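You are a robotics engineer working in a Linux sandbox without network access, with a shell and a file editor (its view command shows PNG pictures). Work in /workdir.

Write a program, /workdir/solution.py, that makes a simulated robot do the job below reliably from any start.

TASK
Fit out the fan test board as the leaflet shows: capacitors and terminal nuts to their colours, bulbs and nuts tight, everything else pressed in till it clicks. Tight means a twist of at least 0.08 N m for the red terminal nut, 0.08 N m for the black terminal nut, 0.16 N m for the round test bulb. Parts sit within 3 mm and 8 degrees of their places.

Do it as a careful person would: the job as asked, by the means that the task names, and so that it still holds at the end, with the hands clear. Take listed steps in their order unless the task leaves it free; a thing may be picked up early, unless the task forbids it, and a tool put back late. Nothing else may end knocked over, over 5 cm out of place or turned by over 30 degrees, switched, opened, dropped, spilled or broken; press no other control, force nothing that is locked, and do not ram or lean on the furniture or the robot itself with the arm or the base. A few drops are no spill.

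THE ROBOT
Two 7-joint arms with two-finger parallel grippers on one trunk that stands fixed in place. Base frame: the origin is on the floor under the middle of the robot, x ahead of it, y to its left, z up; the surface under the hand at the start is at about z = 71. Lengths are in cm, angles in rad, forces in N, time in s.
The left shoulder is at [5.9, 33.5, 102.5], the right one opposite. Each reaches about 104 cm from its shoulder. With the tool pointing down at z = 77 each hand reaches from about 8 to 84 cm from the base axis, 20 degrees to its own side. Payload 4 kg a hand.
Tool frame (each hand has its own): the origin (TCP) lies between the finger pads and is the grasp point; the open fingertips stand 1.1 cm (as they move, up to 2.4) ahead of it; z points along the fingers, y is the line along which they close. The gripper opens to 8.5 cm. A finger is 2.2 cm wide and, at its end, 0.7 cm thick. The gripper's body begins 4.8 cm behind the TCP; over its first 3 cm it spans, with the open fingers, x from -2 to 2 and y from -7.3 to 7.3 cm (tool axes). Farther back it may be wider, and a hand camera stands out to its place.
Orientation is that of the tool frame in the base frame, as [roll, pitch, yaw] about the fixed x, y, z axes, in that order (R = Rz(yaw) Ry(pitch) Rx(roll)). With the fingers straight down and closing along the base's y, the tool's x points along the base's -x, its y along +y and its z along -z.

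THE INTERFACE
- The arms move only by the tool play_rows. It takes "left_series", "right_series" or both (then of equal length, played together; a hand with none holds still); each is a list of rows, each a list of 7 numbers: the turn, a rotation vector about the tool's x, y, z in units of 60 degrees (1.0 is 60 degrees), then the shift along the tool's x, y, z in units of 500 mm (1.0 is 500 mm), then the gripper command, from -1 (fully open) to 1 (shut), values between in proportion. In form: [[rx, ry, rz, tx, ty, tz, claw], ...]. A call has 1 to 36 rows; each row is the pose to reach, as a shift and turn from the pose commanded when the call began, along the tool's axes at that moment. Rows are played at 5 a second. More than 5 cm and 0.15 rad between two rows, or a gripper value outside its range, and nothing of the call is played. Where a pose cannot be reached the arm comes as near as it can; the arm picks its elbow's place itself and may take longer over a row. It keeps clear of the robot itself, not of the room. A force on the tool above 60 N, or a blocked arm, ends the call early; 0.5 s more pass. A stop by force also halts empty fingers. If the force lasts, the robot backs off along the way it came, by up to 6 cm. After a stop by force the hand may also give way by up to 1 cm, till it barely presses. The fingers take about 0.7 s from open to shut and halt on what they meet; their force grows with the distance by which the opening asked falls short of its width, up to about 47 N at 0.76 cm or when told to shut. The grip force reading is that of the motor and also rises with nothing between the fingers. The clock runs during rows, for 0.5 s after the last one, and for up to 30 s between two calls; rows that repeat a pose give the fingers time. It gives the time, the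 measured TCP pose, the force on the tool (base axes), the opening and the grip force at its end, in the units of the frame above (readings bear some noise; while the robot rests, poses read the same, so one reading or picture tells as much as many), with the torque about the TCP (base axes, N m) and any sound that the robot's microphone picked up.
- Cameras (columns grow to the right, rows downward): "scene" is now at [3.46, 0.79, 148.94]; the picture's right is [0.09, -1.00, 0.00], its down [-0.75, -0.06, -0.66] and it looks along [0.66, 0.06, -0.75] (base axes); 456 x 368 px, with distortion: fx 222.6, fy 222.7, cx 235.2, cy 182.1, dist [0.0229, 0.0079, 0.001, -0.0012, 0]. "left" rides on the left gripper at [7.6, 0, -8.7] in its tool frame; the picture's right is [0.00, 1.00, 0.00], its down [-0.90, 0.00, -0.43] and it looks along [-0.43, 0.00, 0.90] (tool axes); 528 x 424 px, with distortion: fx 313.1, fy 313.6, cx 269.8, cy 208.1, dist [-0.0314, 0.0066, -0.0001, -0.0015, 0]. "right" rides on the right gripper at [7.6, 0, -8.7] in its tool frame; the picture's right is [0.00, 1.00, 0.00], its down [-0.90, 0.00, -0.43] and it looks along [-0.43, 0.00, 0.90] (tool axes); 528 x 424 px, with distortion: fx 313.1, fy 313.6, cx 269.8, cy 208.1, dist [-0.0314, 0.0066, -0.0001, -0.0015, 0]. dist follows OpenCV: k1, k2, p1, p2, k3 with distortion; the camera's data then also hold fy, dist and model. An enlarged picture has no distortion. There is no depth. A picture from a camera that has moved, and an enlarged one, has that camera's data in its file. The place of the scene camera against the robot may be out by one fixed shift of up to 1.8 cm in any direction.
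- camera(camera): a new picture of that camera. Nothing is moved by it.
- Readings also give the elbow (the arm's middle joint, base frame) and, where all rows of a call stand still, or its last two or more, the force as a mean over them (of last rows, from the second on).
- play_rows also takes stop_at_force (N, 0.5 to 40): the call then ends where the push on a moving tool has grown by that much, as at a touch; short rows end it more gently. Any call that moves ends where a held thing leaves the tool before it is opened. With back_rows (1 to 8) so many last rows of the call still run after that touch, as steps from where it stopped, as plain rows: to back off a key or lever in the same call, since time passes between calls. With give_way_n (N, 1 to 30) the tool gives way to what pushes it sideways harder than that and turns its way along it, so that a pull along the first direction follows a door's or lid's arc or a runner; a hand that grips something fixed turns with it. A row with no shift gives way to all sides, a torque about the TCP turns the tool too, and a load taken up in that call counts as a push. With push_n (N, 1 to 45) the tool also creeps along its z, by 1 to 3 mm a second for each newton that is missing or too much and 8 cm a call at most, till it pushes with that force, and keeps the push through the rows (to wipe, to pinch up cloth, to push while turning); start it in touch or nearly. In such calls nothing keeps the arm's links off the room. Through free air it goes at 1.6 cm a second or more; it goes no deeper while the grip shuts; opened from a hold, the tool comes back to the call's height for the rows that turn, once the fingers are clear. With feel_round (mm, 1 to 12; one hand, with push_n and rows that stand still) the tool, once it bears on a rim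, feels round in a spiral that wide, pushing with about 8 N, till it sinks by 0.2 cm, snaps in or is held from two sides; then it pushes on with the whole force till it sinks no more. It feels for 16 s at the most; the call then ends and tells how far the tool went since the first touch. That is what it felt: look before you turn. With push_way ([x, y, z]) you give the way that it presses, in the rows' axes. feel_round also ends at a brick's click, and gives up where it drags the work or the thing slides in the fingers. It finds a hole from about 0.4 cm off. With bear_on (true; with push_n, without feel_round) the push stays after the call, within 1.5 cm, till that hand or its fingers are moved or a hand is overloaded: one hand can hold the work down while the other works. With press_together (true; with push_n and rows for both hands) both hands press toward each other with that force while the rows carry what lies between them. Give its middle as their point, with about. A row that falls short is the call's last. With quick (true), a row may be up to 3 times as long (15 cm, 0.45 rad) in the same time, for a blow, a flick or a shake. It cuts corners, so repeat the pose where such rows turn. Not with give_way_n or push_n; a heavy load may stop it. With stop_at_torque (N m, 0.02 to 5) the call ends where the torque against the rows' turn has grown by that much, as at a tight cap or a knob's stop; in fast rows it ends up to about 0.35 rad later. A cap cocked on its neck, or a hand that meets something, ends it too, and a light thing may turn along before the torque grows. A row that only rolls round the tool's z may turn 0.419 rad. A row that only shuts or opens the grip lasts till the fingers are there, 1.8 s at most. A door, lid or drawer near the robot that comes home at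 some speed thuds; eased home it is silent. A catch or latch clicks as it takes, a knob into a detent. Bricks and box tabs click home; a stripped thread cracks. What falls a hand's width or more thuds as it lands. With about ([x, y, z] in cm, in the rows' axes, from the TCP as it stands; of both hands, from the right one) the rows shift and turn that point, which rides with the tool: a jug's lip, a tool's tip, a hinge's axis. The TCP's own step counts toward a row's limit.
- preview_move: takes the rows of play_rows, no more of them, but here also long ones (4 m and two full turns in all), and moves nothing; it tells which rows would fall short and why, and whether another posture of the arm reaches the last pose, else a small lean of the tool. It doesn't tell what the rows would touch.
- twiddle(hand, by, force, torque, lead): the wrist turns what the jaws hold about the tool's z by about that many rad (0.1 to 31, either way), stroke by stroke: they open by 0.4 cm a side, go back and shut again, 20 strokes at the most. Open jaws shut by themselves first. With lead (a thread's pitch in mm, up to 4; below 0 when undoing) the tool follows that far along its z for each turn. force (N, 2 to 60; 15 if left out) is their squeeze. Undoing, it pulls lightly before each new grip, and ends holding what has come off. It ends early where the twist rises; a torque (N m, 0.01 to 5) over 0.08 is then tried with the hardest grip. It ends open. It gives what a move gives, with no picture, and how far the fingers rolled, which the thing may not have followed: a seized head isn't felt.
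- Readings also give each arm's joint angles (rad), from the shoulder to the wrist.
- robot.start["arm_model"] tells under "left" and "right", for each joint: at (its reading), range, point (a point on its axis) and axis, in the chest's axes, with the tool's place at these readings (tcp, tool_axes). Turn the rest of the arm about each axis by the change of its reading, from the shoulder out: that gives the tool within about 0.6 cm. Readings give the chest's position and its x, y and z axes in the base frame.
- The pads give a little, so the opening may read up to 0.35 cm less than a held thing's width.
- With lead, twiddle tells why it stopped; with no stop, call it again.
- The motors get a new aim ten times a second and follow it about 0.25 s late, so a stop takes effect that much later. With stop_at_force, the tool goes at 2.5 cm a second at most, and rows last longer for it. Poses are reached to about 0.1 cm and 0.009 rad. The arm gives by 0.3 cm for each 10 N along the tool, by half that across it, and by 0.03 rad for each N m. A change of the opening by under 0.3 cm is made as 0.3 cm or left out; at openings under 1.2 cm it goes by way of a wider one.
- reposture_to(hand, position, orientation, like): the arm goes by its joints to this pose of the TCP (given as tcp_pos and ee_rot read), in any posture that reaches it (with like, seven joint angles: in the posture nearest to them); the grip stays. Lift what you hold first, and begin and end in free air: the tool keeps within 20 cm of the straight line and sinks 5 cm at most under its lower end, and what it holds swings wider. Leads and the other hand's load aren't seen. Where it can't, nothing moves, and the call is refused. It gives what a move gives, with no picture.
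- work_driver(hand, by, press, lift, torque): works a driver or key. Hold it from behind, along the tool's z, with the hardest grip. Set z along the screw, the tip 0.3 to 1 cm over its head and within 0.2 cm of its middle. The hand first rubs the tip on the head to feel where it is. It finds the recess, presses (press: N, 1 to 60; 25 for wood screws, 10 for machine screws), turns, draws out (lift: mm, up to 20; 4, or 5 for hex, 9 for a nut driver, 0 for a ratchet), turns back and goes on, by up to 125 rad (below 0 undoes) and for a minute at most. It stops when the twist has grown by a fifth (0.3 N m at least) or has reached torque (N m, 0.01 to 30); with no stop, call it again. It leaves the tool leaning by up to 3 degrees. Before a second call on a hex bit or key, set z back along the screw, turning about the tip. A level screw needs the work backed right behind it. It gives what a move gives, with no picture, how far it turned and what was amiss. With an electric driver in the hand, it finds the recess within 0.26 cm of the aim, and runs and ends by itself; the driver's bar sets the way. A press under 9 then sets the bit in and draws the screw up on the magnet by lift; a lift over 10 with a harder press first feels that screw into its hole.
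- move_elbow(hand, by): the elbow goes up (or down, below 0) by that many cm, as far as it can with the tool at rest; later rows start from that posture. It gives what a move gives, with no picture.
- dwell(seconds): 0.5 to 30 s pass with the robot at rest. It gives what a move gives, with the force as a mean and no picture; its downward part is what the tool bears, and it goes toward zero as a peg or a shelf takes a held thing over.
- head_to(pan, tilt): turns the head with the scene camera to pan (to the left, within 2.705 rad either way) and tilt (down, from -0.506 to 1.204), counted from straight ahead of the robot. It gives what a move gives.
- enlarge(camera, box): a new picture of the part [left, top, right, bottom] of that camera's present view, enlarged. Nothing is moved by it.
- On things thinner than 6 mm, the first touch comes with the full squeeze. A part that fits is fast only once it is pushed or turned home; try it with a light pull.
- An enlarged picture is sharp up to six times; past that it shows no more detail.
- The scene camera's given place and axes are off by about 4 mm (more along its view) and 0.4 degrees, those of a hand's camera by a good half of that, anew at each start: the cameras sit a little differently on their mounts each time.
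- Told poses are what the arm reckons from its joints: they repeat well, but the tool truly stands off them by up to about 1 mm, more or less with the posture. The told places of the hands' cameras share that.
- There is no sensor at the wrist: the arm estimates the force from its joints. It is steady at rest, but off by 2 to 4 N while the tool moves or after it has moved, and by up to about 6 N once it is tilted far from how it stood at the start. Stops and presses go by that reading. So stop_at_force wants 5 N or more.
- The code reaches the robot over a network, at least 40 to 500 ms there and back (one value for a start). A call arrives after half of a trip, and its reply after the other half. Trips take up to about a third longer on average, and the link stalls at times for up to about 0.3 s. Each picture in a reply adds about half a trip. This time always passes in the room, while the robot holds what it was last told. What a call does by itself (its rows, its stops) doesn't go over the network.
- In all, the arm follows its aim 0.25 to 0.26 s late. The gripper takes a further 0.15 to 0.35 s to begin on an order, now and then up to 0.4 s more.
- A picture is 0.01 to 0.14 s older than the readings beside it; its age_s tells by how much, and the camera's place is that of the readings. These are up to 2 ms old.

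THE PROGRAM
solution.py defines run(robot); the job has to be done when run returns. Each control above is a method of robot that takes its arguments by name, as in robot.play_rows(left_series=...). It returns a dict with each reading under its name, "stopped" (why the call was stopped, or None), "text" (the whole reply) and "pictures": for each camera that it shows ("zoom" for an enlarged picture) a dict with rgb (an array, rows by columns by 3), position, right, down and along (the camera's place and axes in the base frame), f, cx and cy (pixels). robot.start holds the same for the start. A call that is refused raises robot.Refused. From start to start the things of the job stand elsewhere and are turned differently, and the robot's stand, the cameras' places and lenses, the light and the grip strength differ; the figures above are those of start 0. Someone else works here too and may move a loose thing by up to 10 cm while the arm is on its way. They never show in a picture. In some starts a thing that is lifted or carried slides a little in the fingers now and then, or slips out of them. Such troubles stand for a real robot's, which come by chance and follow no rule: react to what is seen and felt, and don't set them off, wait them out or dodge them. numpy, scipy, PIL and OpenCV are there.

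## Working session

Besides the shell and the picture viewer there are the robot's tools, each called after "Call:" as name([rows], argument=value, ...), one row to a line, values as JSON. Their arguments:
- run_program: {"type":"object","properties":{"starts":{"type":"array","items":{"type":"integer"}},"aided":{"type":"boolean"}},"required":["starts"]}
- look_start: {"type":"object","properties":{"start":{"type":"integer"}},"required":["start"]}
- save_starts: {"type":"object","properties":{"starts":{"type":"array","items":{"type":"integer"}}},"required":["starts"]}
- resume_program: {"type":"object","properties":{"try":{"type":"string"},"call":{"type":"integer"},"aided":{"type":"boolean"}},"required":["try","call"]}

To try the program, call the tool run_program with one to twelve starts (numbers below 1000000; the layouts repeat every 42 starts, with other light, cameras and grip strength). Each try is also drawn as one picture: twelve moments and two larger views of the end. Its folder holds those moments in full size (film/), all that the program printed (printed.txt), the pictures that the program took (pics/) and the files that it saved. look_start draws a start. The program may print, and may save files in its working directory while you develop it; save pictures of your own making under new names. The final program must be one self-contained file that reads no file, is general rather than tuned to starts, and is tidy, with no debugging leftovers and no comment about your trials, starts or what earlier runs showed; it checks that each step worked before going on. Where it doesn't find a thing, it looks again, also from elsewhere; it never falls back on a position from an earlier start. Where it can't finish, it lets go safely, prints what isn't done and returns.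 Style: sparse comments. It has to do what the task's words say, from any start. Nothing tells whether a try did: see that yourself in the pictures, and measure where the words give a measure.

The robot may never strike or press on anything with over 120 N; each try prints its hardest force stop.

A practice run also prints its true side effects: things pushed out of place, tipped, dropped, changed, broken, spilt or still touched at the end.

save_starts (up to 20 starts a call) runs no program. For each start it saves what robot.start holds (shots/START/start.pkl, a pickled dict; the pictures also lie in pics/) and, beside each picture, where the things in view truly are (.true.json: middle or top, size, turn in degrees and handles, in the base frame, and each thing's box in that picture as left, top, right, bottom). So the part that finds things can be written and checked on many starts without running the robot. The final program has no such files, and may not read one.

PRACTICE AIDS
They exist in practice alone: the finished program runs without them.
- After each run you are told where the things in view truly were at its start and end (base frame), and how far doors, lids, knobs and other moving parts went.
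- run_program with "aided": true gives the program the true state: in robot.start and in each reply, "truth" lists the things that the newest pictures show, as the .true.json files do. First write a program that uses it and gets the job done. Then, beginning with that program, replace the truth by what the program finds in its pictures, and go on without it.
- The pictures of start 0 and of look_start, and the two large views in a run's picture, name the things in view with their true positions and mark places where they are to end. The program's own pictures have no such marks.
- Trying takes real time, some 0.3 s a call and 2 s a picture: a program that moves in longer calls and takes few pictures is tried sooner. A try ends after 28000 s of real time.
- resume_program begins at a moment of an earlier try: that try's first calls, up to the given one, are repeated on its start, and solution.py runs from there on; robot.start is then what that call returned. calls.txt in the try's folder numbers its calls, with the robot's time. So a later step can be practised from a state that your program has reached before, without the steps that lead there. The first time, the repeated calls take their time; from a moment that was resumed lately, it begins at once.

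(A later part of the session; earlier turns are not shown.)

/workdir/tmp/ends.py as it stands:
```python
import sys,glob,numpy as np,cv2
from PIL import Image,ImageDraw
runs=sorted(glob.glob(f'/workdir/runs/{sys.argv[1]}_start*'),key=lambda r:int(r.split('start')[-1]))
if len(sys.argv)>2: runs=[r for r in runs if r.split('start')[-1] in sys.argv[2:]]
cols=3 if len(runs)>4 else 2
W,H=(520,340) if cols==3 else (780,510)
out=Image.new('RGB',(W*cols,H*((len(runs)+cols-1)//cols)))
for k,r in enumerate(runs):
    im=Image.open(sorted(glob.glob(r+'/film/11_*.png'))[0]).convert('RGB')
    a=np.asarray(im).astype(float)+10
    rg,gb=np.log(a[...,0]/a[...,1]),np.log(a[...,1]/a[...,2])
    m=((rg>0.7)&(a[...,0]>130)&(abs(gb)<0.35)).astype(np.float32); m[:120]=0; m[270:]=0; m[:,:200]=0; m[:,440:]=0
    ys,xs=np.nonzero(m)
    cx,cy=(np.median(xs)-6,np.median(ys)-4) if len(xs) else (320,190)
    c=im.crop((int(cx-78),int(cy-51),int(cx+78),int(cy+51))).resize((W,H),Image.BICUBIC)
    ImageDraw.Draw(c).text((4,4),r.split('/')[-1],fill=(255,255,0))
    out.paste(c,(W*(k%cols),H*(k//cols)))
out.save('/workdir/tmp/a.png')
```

View /workdir/tmp/a.png

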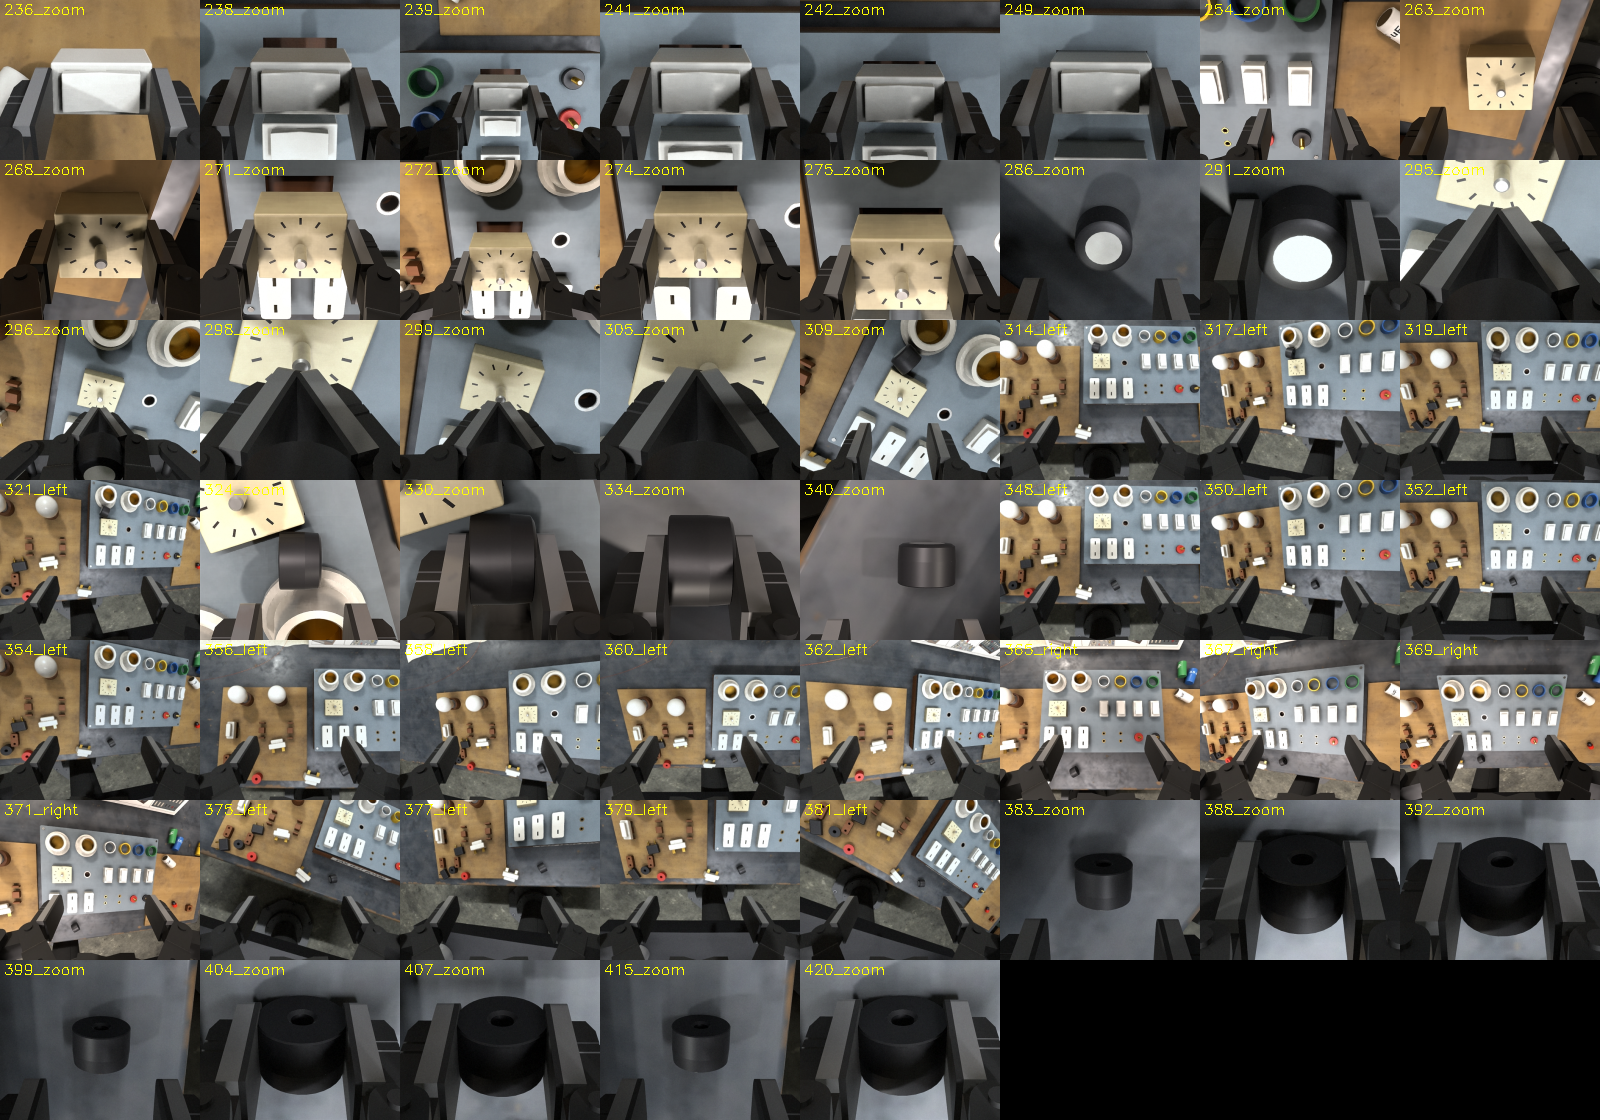

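```bash
cd /workdir && cat dev/f_plan.py | sed -n 1,539p
```

```text
# ---------------------------------------------------------------- grasps and routes

@functools.lru_cache(None)
def hand_cloud(width, slack):
    """Points on the hand when its fingers stand slack off a part of this width; the coarsest come first."""
    corners, rest = [], []
    boxes = hand_boxes(width + 2 * slack)
    for k, (size, centre, R) in enumerate(boxes + hand_boxes(width)[0:12:6]):
        finger, pad = k < 12 or k >= len(boxes), k % 6 < 2 and k < 12 or k >= len(boxes)
        half = size / 2 + (0 if pad else 0.15 if finger else 0.5)
        counts = np.ceil(2 * half / (0.45 if pad else 1.1 if finger else 2.6)).astype(int) + 1
        steps = np.array(list(itertools.product(*[np.linspace(-1, 1, n) for n in counts])))
        outer = (np.abs(steps) == 1).sum(1)
        P = centre + steps * half @ R.T
        shown = (P[:, 2] > -21) & (P[:, 2] > -0.5 if k >= len(boxes) else True)
        corners.append(P[shown & (outer == 3)])
        rest.append(P[shown & (outer < 3) & (outer >= (2 if finger else 1))])
    return np.float32(np.vstack(corners + rest))


def hand_distance(width, P):
    """How far the points, given in the tool frame, keep from the hand."""
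    P = np.float32(P)
    P[..., 1] = np.abs(P[..., 1])
    return np.min([(np.abs((P - np.float32(c)) @ np.float32(R)) - np.float32(size / 2)).max(-1).min(-1)
                   for size, c, R in hand_boxes(width)[6:]], 0)


class Relief:
    """A height map of the bench, also grown sideways by some margins."""

    CELL, SIZE = 0.1, np.array([800, 1300])
    MARGINS = ((0.1, 0.12, np.inf), (0.3, 0.2, 1.2), (0.55, 0.25, 0.35))

    def __init__(self, bench, *skip):
        self.corner, self.inland = bench.origin[:2, 3] - (32, 62), bench.origin[:2, 3] - (8, 35)
        self.top = np.full(self.SIZE, bench.table, np.float32)
        for shape, T in bench.things(*skip) + bench.traces():
            for planes, corners in zip(shape.hulls, shape.corners):
                V, n = (apply(T, corners)[:, :2] - self.corner) / self.CELL, planes[:, :3] @ T[:3, :3].T
                low, high = (np.int32(v).clip(0, self.SIZE - 1) for v in (V.min(0), V.max(0) + 2))
                x, y = (self.corner[k] + self.CELL * np.arange(low[k], high[k]) - T[k, 3] for k in (0, 1))
                roof, floor = np.full((2, len(x), len(y)), 999.0) * [[[1]], [[-1]]]
                for (a, b, c), d in zip(n, planes[:, 3]):
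                    z = T[2, 3] - (a * x[:, None] + b * y + d) / (c if abs(c) > 1e-4 else 1e-4)
                    np.minimum(roof, z, roof) if c > -1e-4 else np.maximum(floor, z, floor)
                cells = self.top[low[0]:high[0], low[1]:high[1]]
                np.maximum(cells, np.where(roof >= floor, roof, 0), cells, casting="unsafe")
        self.layers = [cv2.dilate(self.top, self.brush(r)) for r, _, _ in self.MARGINS]
        self.wide = cv2.dilate(self.top, np.ones((31, 31), np.uint8))

    def brush(self, radius):
        return cv2.getStructuringElement(cv2.MORPH_ELLIPSE, (2 * round(radius / self.CELL) + 1,) * 2)

    def relax(self, by):
        """Lets the fingers brush against things, for a part that cannot be had otherwise."""
        self.layers[0] = cv2.erode(self.top, self.brush(by)) - 0.5 * by

    def cells(self, P):
        i, j = (np.int32((P[..., k] - np.float32(self.corner[k])) / self.CELL + 0.5).clip(0, self.SIZE[k] - 1)
                for k in (0, 1))
        return i * int(self.SIZE[1]) + j

    def crowding(self, T, cloud):
        """The cost of how near the cloud comes to things at each pose; infinite if it touches."""
        cost = np.zeros(len(T))
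        for k in range(0, len(T), 400):
            P = apply(np.float32(T[k:k + 400]), cloud)
            cells = self.cells(P)
            for layer, (_, above, price) in reversed(list(zip(self.layers, self.MARGINS))):
                cost[k:k + 400][(P[..., 2] < layer.take(cells) + above).any(1)] = price
        return cost

    def lift(self, T, cloud, room=1.5):
        """How far each pose has to rise to pass over everything with room to spare."""
        P = apply(np.float32(T), cloud)
        return (self.wide.take(self.cells(P)) + room - P[..., 2]).max(-1).clip(0)


class Grasps:
    """Tool poses in a part's frame, with the width between the pads and how poor each hold is."""

    def __init__(self, G, width, flaw):
        self.G, self.width, self.flaw = (np.array(a, float) for a in (G, width, flaw))

    def __getitem__(self, k):
        return Grasps(self.G[k], self.width[k], self.flaw[k])

    def __len__(self):
        return len(self.G)


# Per pair of faces: closing axis, width, height of their middle, half extents, least share under the pads, flaw.
JAWS = {"rocker": [(EX, 4.0, 1.3, (0, 1.05, 1.25), 0, 0), (EY, 2.2, 1.3, (1.95, 0, 1.25), 0, 0),
                   (EZ, 3.1, 1.55, (1.0, 0.8, 0), 0.6, 2.5)],
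        "regulator": [(EX, 4.0, 1.3, (0, 2.15, 1.25), 0, 0), (EY, 4.4, 1.3, (1.95, 0, 1.25), 0, 0)],
        "knob": [(EY, 2.54, 0.85, (0, 0, 0.75), 0.5, 0), (EZ, 1.8, 0.9, (0.8, 0.8, 0), 0.5, 1)],
        "lens": [(EY, 1.7, 1.5, (0, 0, 0.5), 0.6, 0), (EY, 1.2, 0.5, (0, 0, 0.4), 0.6, 0.3),
                 (EZ, 2.6, 1.3, (0.3, 0.3, 0), 0.8, 2.5)],
        "capacitor": [(EY, 2.4, 2.2, (0, 0, 2.2), 0.2, 0), (EZ, 4.6, 2.3, (0.8, 0.8, 0), 0.6, 1)],
        "fuse": [(EX, 4.6, 0.7, (0, 0.7, 0.4), 0.6, 0), (EY, 2.0, 0.7, (2.0, 0, 0.4), 0.3, 0),
                 (EY, 1.2, 1.75, (1.4, 0, 0.35), 0.45, 0.6), (EZ, 3.5, 0.65, (1.1, 0.3, 0), 0.8, 3.5)],
        "link": [(EX, 3.2, 1.1, (0, 0.45, 0.85), 0.45, 0), (EY, 1.4, 1.1, (1.35, 0, 0.85), 0.25, 0),
                 (EZ, 3.5, 0.45, (1.0, 0.3, 0), 0.9, 3.5)],
        "nut": [(EY, 2.44, 0.8, (0, 0, 0.8), 0.45, 0), (EZ, 1.6, 0.8, (0.8, 0.8, 0), 0.5, 1)],
        "bulb": [(EY, 4.5, 5.35, (0.7, 0, 0.7), 1, 0), (EY, 2.6, 1.4, (0, 0, 0.9), 0.6, 0),
                 *[(about(EX, a * DEG) @ EY, 4.5, 5.35, (0.4, 0, 0.4), 1, 2) for a in (-35, -18, 18, 35)]]}


@functools.lru_cache(None)
def grasps_of(family):
    shape, found = next(k.shape for k in KINDS.values() if k.family == family), []
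    for axis, width, height, half, least, flaw in JAWS[family]:
        patch = np.unique(np.array(list(itertools.product(np.linspace(-1, 1, 13), repeat=3))) * half, axis=0)
        tip, own = fingertip(width), []
        fingers = np.array(list(itertools.product(np.linspace(-1.2, 1.2, 9), (width / 2, -width / 2),
                                                  tip + 0.1 - np.arange(0, 4, 0.3))))
        fingers = np.vstack([fingers, hand_cloud(width, 0.0)[:120]])
        for a in np.arange(0, 360, 15) * DEG:
            R = frame(about(axis, a) @ (-EZ if axis is EX else np.cross(axis, EX)), axis)
            u, _, v = (patch @ R).T
            for depth, aside in itertools.product((0.35, 0.6, 0.85, 1.1, 1.4, 1.8, 2.3), np.arange(-3, 4) * 0.45):
                within = np.abs(u - aside) < 1.06
                front = v[within].min(initial=9) + depth
                under = within & (v < front)
                if under.mean() >= max(least, 0.01) and front < v.max() + 0.9:
                    G = pose(R, height * EZ + R @ (aside, 0, front - tip))
                    if shape.distance(apply(G, fingers)).min() > -0.04:
                        off = 0.3 * abs(u[under].mean() - aside) + 0.1 * abs(aside) + 0.15 / (front - v[under].mean())
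                        own.append((G, np.hypot(u[under].std(), v[under].std()), off + 1.2 * (depth < 0.5)))
        firmest = min(0.7, max(o[1] for o in own))
        found += [(G, width, flaw + off + 2 * max(0, 1 - firm / firmest) ** 2) for G, firm, off in own]
    return Grasps(*zip(*found))


def makeshift_grasps(shape, T):
    """All pinches from above that would lift a part lying at T, be it by a corner or a pin."""
    P = np.stack(np.meshgrid(*[np.arange(a, b + 0.05, 0.11) for a, b in zip(shape.low, shape.high)]), -1)
    P, up, found = P[np.abs(shape.distance(P) + 0.04) < 0.06], T[2, :3], []
    for yaw, tilt, roll in itertools.product(range(0, 180, 12), range(-45, 46, 15), (0, -14, 14)):
        R = T[:3, :3].T @ about(EZ, yaw * DEG) @ about(EX, roll * DEG) @ about(EY, tilt * DEG) @ FINGERS_DOWN
        Q = P @ R
        x, y, z = Q.T
        for aside in np.arange(x.min() - 0.5, x.max() + 0.6, 0.35):
            outward = np.abs(x - aside) - 1.1
            for front in z[outward < 0].min() + np.array([0.45, 0.7, 1.0, 1.5, 2.1]):
                inset = np.minimum(-outward, front - z)
                under, well_under = Q[inset > 0], y[inset > 0.25]
                if len(well_under) < 15:
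                    continue
                low, high = under[:, 1].min(), under[:, 1].max()
                slope = max(high - well_under.max(), well_under.min() - low) / 0.25
                if slope > 0.6 or not 1 < high - low < 7.8:
                    continue
                touch = under[under[:, 1] > high - 0.1].mean(0) - under[under[:, 1] < low + 0.1].mean(0)
                askew, way = np.hypot(touch[0], touch[2]) / touch[1], up @ R
                passed = y[(np.abs(x - way[0] - aside) < 1.1) & (z - way[2] < front)]
                if askew < 0.4 and np.all((passed > low - 0.1) & (passed < high + 0.1)):
                    width = round(5 * (high - low + 0.05)) / 5
                    G = pose(R, R @ (aside, (low + high) / 2, front - fingertip(width)))
                    flaw = 3 * slope + 4 * askew + 0.5 / inset.max() ** 2
                    found += [(G @ twin, width, flaw) for twin in pose(yaws(180))]
    return found


def single(grasp):
    return Grasps([grasp.G], [grasp.width], [grasp.flaw])


class Step:
    """A move with a part: what to do, by which arm, with which grasp, where; and the cost of its whole route."""

    def __init__(self, cost=np.inf, action=None, arm=None, grasp=None, T=None, slack=0.5):
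        self.cost, self.arm, self.grasp, self.T, self.slack = cost, arm, grasp, T, slack
        self.action = action if np.isfinite(cost) else None

    def __lt__(self, other):
        return self.cost < other.cost


GAZE = np.array([-0.43, 0, 0.903])
HANDOVER, SET_DOWN = 2.2, 2.6


def straight_up(T):
    """The way out from between a tool's fingers that is nearest to upward."""
    y = T[..., :3, 1]
    return unit(EZ - y * y[..., 2:])


def hold_costs(arm, relief, poses, grasps, lean=50, care=1.0, slacks=(0.5, 0.3, 0.17)):
    """The cost of each grasp on the part at each pose, and the slack that the fingers may have there."""
    T = poses[:, None] @ grasps.G
    tilt, slant = np.arccos(-T[..., 2, 2].clip(-1, 1)) / DEG, np.arccos(-(T[..., 2, :3] @ GAZE).clip(-1, 1)) / DEG
    awkward = 0.6 * (tilt / 40) ** 2 + 0.5 * ((slant - 40).clip(0) / 25) ** 2
    cost = grasps.flaw + care * awkward + 4 * T[..., 2, 1] ** 2
    cost[(tilt > lean) | (np.abs(T[..., 2, 1]) > 0.55)] = np.inf
    slack, use = np.zeros(cost.shape), np.isfinite(cost)
    if use.any():
        strain = arm.link.solve(T[use])[1]
        cost[use] += np.where(strain < 0.85, 1.3 * strain ** 2, np.inf)
    for width in np.unique(grasps.width):
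        use = np.isfinite(cost) & (grasps.width == width)
        U, crowd, room = T[use], np.full(use.sum(), np.inf), np.zeros(use.sum())
        for k, s in enumerate(slacks):
            cloud, todo = hand_cloud(width, s), np.nonzero(crowd > 0.7 * k * k)[0]
            todo = todo[np.isfinite(relief.crowding(U[todo], cloud[:160]))]
            price = relief.crowding(U[todo], cloud) + 0.7 * k * k
            aslant = np.abs(U[todo, 2, 1]) > 0.1
            above = U[todo[aslant]]
            above[:, :3, 3] += 1.2 * straight_up(above)
            price[aslant] += relief.crowding(above, cloud)
            better = price < crowd[todo]
            crowd[todo[better]], room[todo[better]] = price[better], s
        cost[use] += crowd
        slack[use] = room
    return cost, slack


def relay(kind, givers, giving, takers, taking):
    """The cheapest way to pass the part between two hands: the cost, the giver's index and the taker's grasp."""
    twins = kind.twins[::6] if kind.round else kind.twins
    i, j = (np.argsort(c)[:n][np.isfinite(np.sort(c)[:n])] for c, n in ((giving, 90), (taking, 90)))
    i, j, k = (a.ravel() for a in np.meshgrid(i, j, np.arange(len(twins))))
    offset = inv(givers.G[i]) @ twins[k] @ takers.G[j]
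    apart = np.arccos(offset[:, 2, 2].clip(-1, 1)) / DEG
    bound = giving[i] + taking[j] + HANDOVER + ((apart - 115) / 70) ** 2
    order = np.array([n for n in np.argsort(bound) if apart[n] > 74], int)
    best = np.inf, None, None
    for batch in np.split(order, np.arange(250, len(order), 250)):
        if not len(batch) or bound[batch[0]] > best[0] - 0.1:
            break
        for a, b in set(zip(givers.width[i[batch]], takers.width[j[batch]])):
            n, cloud = batch[(givers.width[i[batch]] == a) & (takers.width[j[batch]] == b)], hand_cloud(b, 0.45)
            n = n[hand_distance(a, apply(offset[n], cloud[:160])) > 0.2][:40]
            if len(n):
                room = np.minimum(hand_distance(a, apply(offset[n], cloud)),
                                  hand_distance(a + 0.8, apply(offset[n], hand_cloud(b, 0.0))) + 0.1)
                cost = np.where(room > 0.2, bound[n] + 3 * (0.6 - room).clip(0), np.inf)
                m = n[cost.argmin()]
                if cost.min() < best[0]:
                    best = cost.min(), i[m], Grasps(twins[k[m]] @ takers.G[j[m]], b, takers.flaw[j[m]])
    return best


class Planner:
    """Finds the cheapest route for a part: straight in, through the other hand, or by way of a free spot."""

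    def __init__(self, arms, bench, part, job, *without):
        self.arms, self.bench, self.part, self.kind, self.job = arms, bench, part, part.kind, job
        self.relief, self.grasps, self.ends = Relief(bench, part, *without), grasps_of(part.kind.family), {}
        self.here = next((arm.T for arm in arms if arm.part is part), part.T)[:3, 3]
        for bad in part.bad_holds:
            alike = (self.grasps.width == bad.width) & (np.abs(self.grasps.G[:, 2, 2] - bad.G[2, 2]) < 0.25)
            self.grasps = Grasps(self.grasps.G, self.grasps.width, self.grasps.flaw + 0.7 * alike)

    def other(self, arm):
        return self.arms[self.arms[0] is arm]

    def seating(self, arm, grasps):
        """The cost of fitting the part with each grasp, and the best of the poses that come to the same."""
        poses, family = self.bench.board @ self.job.seat @ self.kind.twins, self.kind.family
        cost = hold_costs(arm, self.relief, poses, grasps, 9 if family == "nut" else 47, 2.0, (0.35,))[0]
        pinch = grasps.G[:, :3, 3] + grasps.G[:, :3, 2] * (fingertip(grasps.width) - 0.7)[:, None]
        cost += grasps.flaw + 0.8 * np.linalg.norm(pinch[:, :2], axis=1)
        if family == "bulb":  # the camera has to see the base past the globe
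            eye = unit(apply(grasps.G, arm.mount[None, :3, 3])[:, 0] - self.kind.shape.globe[1])
            cost += 0.1 * (54 - np.arccos(eye[:, 2]) / DEG).clip(0, 25)
        if family in ("nut", "bulb"):
< truncated lines 272-280 >
...e and the mats, and what it costs that they are uneven, hemmed in or out of the way."""
        relief, top = self.relief, self.relief.top
        spots = apply(self.bench.origin, np.array([(x, y, 0) for x in np.arange(-18, 9) for y in np.arange(-44, 45)]))
        steps = cv2.morphologyEx(top, cv2.MORPH_GRADIENT, np.ones((3, 3), np.uint8))
        level, room = (cv2.distanceTransform(np.uint8(free), cv2.DIST_L2, 5).take(relief.cells(spots)) * relief.CELL
                       for free in (steps < 0.2, top < self.bench.table + 1.2))
        spots[:, 2] = top.take(relief.cells(spots))
        return spots, (5 * (self.kind.shape.reach + 0.5 - level).clip(0) - room.clip(0, 6.5) + 20 * (room == 0)
                       + 0.2 * (np.abs(spots[:, 0] - 53) - 10).clip(0))

    def clearing(self, between_arms=False):
        """A level spot with room around it: near the part, or where both arms reach it."""
        spots, cost = self.spots
        far = 0.2 * np.abs(spots[:, 1]) if between_arms else 0.06 * np.linalg.norm(spots - self.here, axis=1)
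        return spots[(cost + far).argmin()]

    def resting(self, rest, spot):
        """The part in this rest on the spot, in twelve turns."""
        R, shape = yaws(30) @ rest, self.kind.shape
        return pose(R, spot + EZ * ((shape.middle - shape.points) @ rest[2]).max() - R @ shape.middle)

    def seat_costs(self):
        return {arm: self.seating(arm, self.grasps)[0] for arm in self.arms}

    def stands(self):
        """Where the part may be stood upright, and the cost of going on from there."""
        plate = apply(self.bench.board, np.array([-6.8, -2.5, 0]))
        is_free = np.ptp(self.relief.top.take(self.relief.cells(grid(plate, self.kind.shape.reach + 0.7, 0.15)))) < 0.1
        spots = plate if is_free else self.clearing(), self.clearing(True)
        poses = np.vstack([self.resting(UPRIGHT, spot) for spot in spots])
        onward = np.full(len(poses), np.inf)
        for arm in self.arms:
            good = np.argsort(self.seat_costs[arm])[:40]
            cost = hold_costs(arm, self.relief, poses, self.grasps[good], slacks=(0.5,))[0] + self.seat_costs[arm][good]
            onward = np.minimum(onward, cost.min(1))
        onward = onward.reshape(2, -1, 1 if self.kind.round else 6)
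        return poses, SET_DOWN + (onward.min(1, keepdims=True) + np.zeros(onward.shape) + [[[0]], [[0.6]]]).ravel()

    def standing(self, arm, grasps):
        if self.kind.family not in ("rocker", "regulator", "knob", "capacitor", "nut"):
            return np.full(len(grasps), np.inf), np.zeros((len(grasps), 4, 4))
        poses, onward = self.stands
        cost = hold_costs(arm, self.relief, poses, grasps, 47, 1.5, (0.5,))[0] + onward[:, None]
        return cost.min(0), poses[cost.argmin(0)]

    def ending(self, arm):
        """For each grasp, the cost of going on without another handover."""
        if arm not in self.ends:
            cost = self.seat_costs[arm].copy()
            if cost.min() > SET_DOWN + self.seat_costs[self.other(arm)].min() - 1:
                firm = np.nonzero(self.grasps.flaw < 0.8)[0]
                cost[firm] = np.minimum(cost[firm], self.standing(arm, self.grasps[firm])[0])
            self.ends[arm] = cost
        return self.ends[arm]

    def onward(self, arm, grasps, costs):
        """Of these grasps at these costs, the one with the cheapest route: its index and the step that follows."""
        other = self.other(arm)
        cost, poses = self.seating(arm, grasps)
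        k = (cost + costs).argmin()
        best = Step(cost[k] + costs[k], "insert", arm, grasps[k], poses[k]), k
        if best[0].cost > costs.min() + SET_DOWN + 0.5:
            cost, poses = self.standing(arm, grasps)
            k = (cost + costs).argmin()
            best = min(best, (Step(cost[k] + costs[k], "set down", arm, grasps[k], poses[k]), k))
        if best[0].cost > costs.min() + HANDOVER + 0.5:
            cost, k, taken = relay(self.kind, grasps, costs, self.grasps, self.ending(other))
            best = min(best, (Step(cost, "hand over", other, taken), k))
        if best[0].cost > costs.min() + 2 * HANDOVER + self.ending(arm).min() + 1.5:
            level = np.round(self.grasps.G[:, 2, 2], 2)
            middle = [np.where((level == z) & (self.grasps.width == w), self.grasps.flaw, np.inf).argmin()
                      for z in (1, 0.87, 0.5, 0) for w in np.unique(self.grasps.width)]
            for m in set(middle):
                between_hands = self.grasps[[m]]
                cost, k, taken = relay(self.kind, grasps, costs, between_hands, between_hands.flaw)
                if cost + HANDOVER < best[0].cost:
                    cost = relay(self.kind, between_hands, np.array([cost]), self.grasps, self.ending(arm))[0]
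                    best = min(best, (Step(cost, "hand over", other, taken), k))
        return best

    def picks(self, arm, T):
        """The ways for an arm to take the part where it lies."""
        if self.kind.round and abs(T[2, 2]) < 0.995:
            T = pose(frame(T[:3, 2], np.cross(EZ, T[:3, 2])), T[:3, 3])
        poses = T @ self.kind.twins
        cost, slack = hold_costs(arm, self.relief, poses, self.grasps)
        twin = cost.argmin(0)
        cost, slack = cost.min(0), slack[twin, np.arange(len(twin))]
        use = np.argsort(cost)[:min(150, np.isfinite(cost).sum())]
        return self.grasps[use], cost[use], poses[twin[use]], slack[use]

    def from_rest(self, T):
        best = Step()
        for arm in self.arms:
            grasps, costs, poses, slack = self.picks(arm, T)
            if len(costs) and costs.min() < best.cost:
                step, k = self.onward(arm, grasps, costs)
                if step < best:
                    best = Step(step.cost, "pick", arm, grasps[k], poses[k], slack[k])
        return best

    def from_hand(self, arm):
        """The next step with the held part; a grasp that is nearly as planned goes on as planned."""
        step = self.onward(arm, single(arm.grasp), np.zeros(1))[0]
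        if np.all(np.less(gap(arm.grasp.G, arm.planned.G), (0.35, 0.12))):
            planned = self.onward(arm, single(arm.planned), np.full(1, 1.5))[0] if step.cost > HANDOVER else step
            step = min(step, planned)
        return step

    def aside(self, arm, grasp):
        """How to put the part down out of the way, in whichever rest is easiest."""
        poses, spot = [], self.clearing(self.part.setbacks % 2 == 1)
        for rest in self.kind.rests:
            spun = rest @ yaws(5 if self.kind.round else 180)
            poses.append(self.resting(spun[(spun[:, 2] @ grasp.G[:3, 2]).argmin()], spot))
        if self.kind.name == "bulb":
            holders = [self.bench.mats["left"] @ shift(*at, self.kind.in_holder) for at in HOLDERS["bulb"]]
            poses += [T @ self.kind.twins for T in holders
                      if self.relief.top.take(self.relief.cells(T[:3, 3])) < T[2, 3] + 3]
        poses = np.vstack(poses)
        cost = hold_costs(arm, self.relief, poses, single(grasp), 60, slacks=(0.5,))[0][:, 0]
        return Step(cost.min(), "set down", arm, grasp, poses[cost.argmin()])

    def to_clearing(self):
        """How to take the part only to put it down elsewhere."""
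        best = Step()
        for arm in self.arms:
            grasps, costs, poses, slack = self.picks(arm, self.part.T)
            for k in range(min(5, len(costs))):
                cost = costs[k] + self.aside(arm, grasps[k]).cost
                best = min(best, Step(cost, "shift", arm, grasps[k], poses[k], slack[k]))
        return best

    def rescue(self):
        """How to lift the part out of a tight spot by any pinch at all."""
        pinches, best = makeshift_grasps(self.kind.shape, self.part.T), Step()
        if not pinches:
            return best
        grasps = Grasps(*zip(*pinches))
        tried = sum(np.einsum("nij,ij->n", grasps.G[:, :3, :3], bad.G[:3, :3]) > 2.8 for bad in self.part.bad_holds)
        for arm in self.arms:
            (cost,), (slack,) = hold_costs(arm, self.relief, self.part.T[None], grasps)
            k = (cost + tried).argmin()
            best = min(best, Step((cost + tried)[k], "shift", arm, grasps[k], self.part.T, slack[k]))
        return best

    def nudge(self):
        """A push with shut fingers that slides the part free: the arm, where the tool starts, and its way."""
        T, shape, crowded = self.part.T, self.kind.shape, Relief(self.bench)
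        skin, tip = apply(T, shape.skin[:, :3]), Grasps([shift(z=-fingertip(0))], [0], [0])
        best = np.inf, None, None, None

        def caught(way):
            return (skin[:, 2] < self.relief.top.take(self.relief.cells(skin + way)) - 0.25).sum()

        for heading, arm in itertools.product(yaws(22.5), self.arms):
            leans = about(unit(np.cross(self.part.centre - arm.link.shoulder, EZ)), np.array([0, 20, 35]) * DEG)
            R = (leans[:, None] @ heading @ yaws(90) @ FINGERS_DOWN).reshape(-1, 3, 3)
            places = np.array(list(itertools.product(-np.arange(1, 5, 0.25), (0, -0.6, 0.6), (-0.45, 0.1))))
            starts = pose(R, (self.part.centre + places @ heading.T)[:, None]).reshape(-1, 4, 4)
            cost = hold_costs(arm, crowded, starts, tip, slacks=(0.0,))[0][:, 0]
            cost += np.repeat(np.abs(places) @ (1, 1, 0) + places[:, 2], len(R))
            start = starts[cost.argmin()] @ tip.G[0]
            for far in (1.0, 2.0, 3.2):
                ways = np.outer(np.arange(0.2, far + 0.3, 0.2), heading[:, 0])
                if (cost.min() > best[0] or not np.isfinite(cost.min()) or max(map(caught, ways)) > caught(0) + 1
                        or np.isinf(self.relief.crowding(pose(None, ways) @ start, hand_cloud(0, 0.0))).any()):
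                    break
                after = min(self.picks(a, moved(T, far * heading[:, 0]))[1].min(initial=8) for a in self.arms)
                best = min(best, (cost.min() + after + 0.3 * far, arm, start, ways[-1]), key=first_of)
        return best[1:]

    def meeting(self, giver, held, taker, taken):
        """Where to hold the part so that the other hand can take it."""
        zs = held.G[:3, 2], taken.G[:3, 2]
        own = frame(zs[0] - zs[1], zs[0] + zs[1] + 1e-3 * held.G[:3, 0])
        lines = [about(EZ, a * DEG) @ about(EX, b * DEG) @ EY * -giver.link.side
                 for a in (-30, 0, 30) for b in (-20, 0, 20)]
        R = (np.array([frame(line, -EZ) for line in lines])[:, None] @ yaws(20)).reshape(-1, 3, 3) @ own.T
        R = R[np.maximum(R[:, 2] @ zs[0], R[:, 2] @ zs[1]) < 0.15]
        spots = apply(self.bench.origin, np.array([(x, y, 4) for x in (-9, -2) for y in (-23, -11, 0, 11, 23)]))
        T = pose(R, spots[:, None] - R @ self.kind.shape.middle).reshape(-1, 4, 4)
        hands = (giver, held, (0, 7)), (taker, taken, (0, 13))

        def strain(T):
            worst = np.array([arm.link.solve(T @ g.G @ shift(z=-back))[1] for arm, g, backs in hands for back in backs])
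            return np.where(worst.max(0) < 0.85, (worst ** 2).sum(0), np.inf)

        T = T[np.argsort(strain(T))[:200]]
        T[:, 2, 3] += np.max([self.relief.lift(T @ g.G @ shift(z=-back), hand_cloud(float(g.width), 0.5))
                              for _, g, backs in hands for back in backs], 0)
        centre = apply(T, self.kind.shape.middle[None])[:, 0]
        below = self.relief.top.take(self.relief.cells(centre))
        cost = strain(T) + 0.06 * (centre[:, 2] - below) + 0.4 * (below > self.bench.table + 3) - 0.02 * centre[:, 0]
        return T[cost.argmin()] if np.isfinite(cost.min()) else None


def centred(width, z, tilts):
    """Tool poses that pinch a part's axis at height z from above, leaning by each of the tilts."""
    R = about(EY, np.array(tilts) * DEG) @ FINGERS_DOWN
    return Grasps(pose(R, z * EZ - R[:, :, 2] * (fingertip(width) - 1.1)), np.full(len(R), width), np.zeros(len(R)))


TURNING = {"nut": centred(2.48, 1.4, [0]), "bulb": centred(4.5, 5.35, [0, 15, -15, 30, -30, 45, -45])}


def strokes(arm, relief, T, grasps):
    """The handiest stroke that screws in a part standing at T: its cost, its grasp, and its first and last turn."""
    poses = T @ pose(about(EZ, -np.arange(24) * 15 * DEG))
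    cost, best = hold_costs(arm, relief, poses, grasps, 47, 1.0, (0.35,))[0], (np.inf, None, 0, 0)
    for k in range(len(grasps)):
        wrist = arm.link.solve(poses @ grasps.G[k])[0][:, 6]
        cost[~arm.link.is_steady(poses @ grasps.G[k]), k] = np.inf
        for first in range(24):
            run = (first + np.arange(21)) % 24
            fine = np.isfinite(cost[run, k]) & (np.abs(np.diff(wrist[run], prepend=wrist[first])) < 1)
            for n in range(3, np.argmin([*fine, False]) + 1):
                price = cost[run[:n], k].max() + 14 / n
                if price < best[0]:
                    best = price, grasps[k], -first * 15 * DEG, -(first + n - 1) * 15 * DEG
    return best


class Job:
    """A place on the board and its kind of part.

    The heights are those of the part's foot: when it is home, when it meets the rim, how far below the rim it has
    surely entered, and how far above home it has surely been caught. A thread has a pitch, and a run in rad."""

    def __init__(self, name, x, y, home, rim, entry, catch, pitch=0.0, run=0.0):
        self.kind, self.seat, self.pitch, self.run = KINDS[name], shift(x, y, home), pitch, run
        self.depth, self.entry, self.catch = rim - home, entry, catch
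        self.part, self.done, self.proud, self.turned, self.trouble = None, False, 0.0, 0.0, None

    def takes(self, kind, T, board):
        """Whether a part at this pose stands in this place."""
        T = inv(board @ self.seat) @ T
        return kind is self.kind and np.hypot(*T[:2, 3]) < 0.6 and -0.6 < T[2, 3] < self.depth + 0.6 and T[2, 2] > 0.9

    def receive(self, part, board):
        self.proud, self.turned = float(np.clip((inv(board @ self.seat) @ part.T)[2, 3], 0, self.depth)), 0.0
        self.part, part.bay, part.held = part, self.seat, False

    def __str__(self):
        return f"{self.kind.name} at ({self.seat[0, 3]:.1f}, {self.seat[1, 3]:.1f}) on the board"


def jobs():
    """The steps of the leaflet, in order."""
    return [*[Job("rocker", 0, y, -1.1, 0, 0.3, -0.1) for y in BAYS],
            Job("regulator", 0, 11.2, -1.1, 0, 0.3, -0.1),
            Job("knob", 0, 11.2, 1.6, 2.7, 0.5, -0.3),
            Job("lens", 0, 5, -1.0, 0, 0.45, -0.3),
            *[Job(c + " capacitor", ROW, y, 0.1, 1.4, 0.5, 0.0) for c, y in zip(RING_COLOURS, BAYS)],
            *[Job("fuse", -ROW, y, 1.4, 2.5, 0.3, 0.1) for y in FUSE_BAYS],
            *[Job("link", -ROW, y, 0.25, 1.3, 0.5, -0.3) for y in BAYS[:2]],
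            *[Job(c + " nut", -ROW, y, 0.55, 1.8, 0.3, 0.35, 0.12, 35) for c, y in TERMINALS.items()],
            *[Job("bulb", ROW, y, 0.8, 2.95, 0.85, 0.35, 0.36, 17) for y in SOCKETS]]
```

```bash
cd /workdir && md5sum solution.py tmp/final_v12.py && wc -l dev/*.py && ls runs | tail -15
```

```text
ccd93546cce8914b0c54455451a7e7de  solution.py
ccd93546cce8914b0c54455451a7e7de  tmp/final_v12.py
   279 dev/a_geom.py
   185 dev/b_models.py
   362 dev/c_vision.py
   279 dev/d_arm.py
     7 dev/ds.py
   281 dev/e_bench.py
   539 dev/f_plan.py
   711 dev/g_job.py
    38 dev/lib.py
    84 dev/measure.py
    47 dev/mini.py
    15 dev/mk.py
    14 dev/mont.py
    18 dev/off.py
    13 dev/ortho.py
    18 dev/replay.py
    72 dev/z_debug.py
    10 dev/zm.py
  2972 total
038_start432
038_start433
038_start435
038_start436
039_start437
039_start439
039_start440
039_start441
039_start443
039_start444
039_start445
039_start447
039_start448
039_start449
039_start451
```

```bash
cd /workdir && python3 tmp/ends.py 039; python3 tmp/order.py 039 "{437:(70.4,-5.95,0),439:(60.5,4,0),440:(70.5,-6,0),441:(65.5,4,0),443:(65.5,9,0),444:(55.5,-6,0),445:(65.45,-6,0),447:(55.45,4.05,0),449:(60.45,-10.95,0),451:(65.55,8.95,0)}"
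```

```text
437 0 1 2 3 5 4 5 4 5 6 7 8 9 10 11 12 13 14 15 16 17 18 19 | searches 0
439 0 1 2 3 5 4 5 4 5 4 6 7 8 9 10 11 12 13 14 15 16 17 18 19 | searches 1
440 0 1 2 3 4 5 4 5 6 7 8 9 10 11 12 13 14 15 16 17 18 19 | searches 2
441 0 1 2 3 4 5 4 5 6 7 8 9 10 11 12 13 14 15 16 17 18 19 | searches 0
443 0 1 2 3 5 4 5 4 5 6 7 8 9 10 11 12 13 14 15 16 17 18 19 | searches 1
444 0 1 2 3 4 5 4 5 6 7 8 9 10 11 12 13 14 15 16 17 18 19 | searches 0
445 0 3 1 2 3 4 5 4 5 4 5 6 7 8 9 10 11 12 13 14 15 16 17 18 19 | searches 2
447 0 1 2 3 5 4 5 4 5 6 7 8 9 10 11 12 13 14 15 16 17 18 19 | searches 0
449 0 1 2 3 5 4 5 4 5 6 7 8 9 10 11 12 13 14 15 16 17 18 19 | searches 4
451 0 1 2 3 5 4 5 4 5 6 7 8 9 10 11 12 13 14 15 16 17 18 19 | searches 2
```

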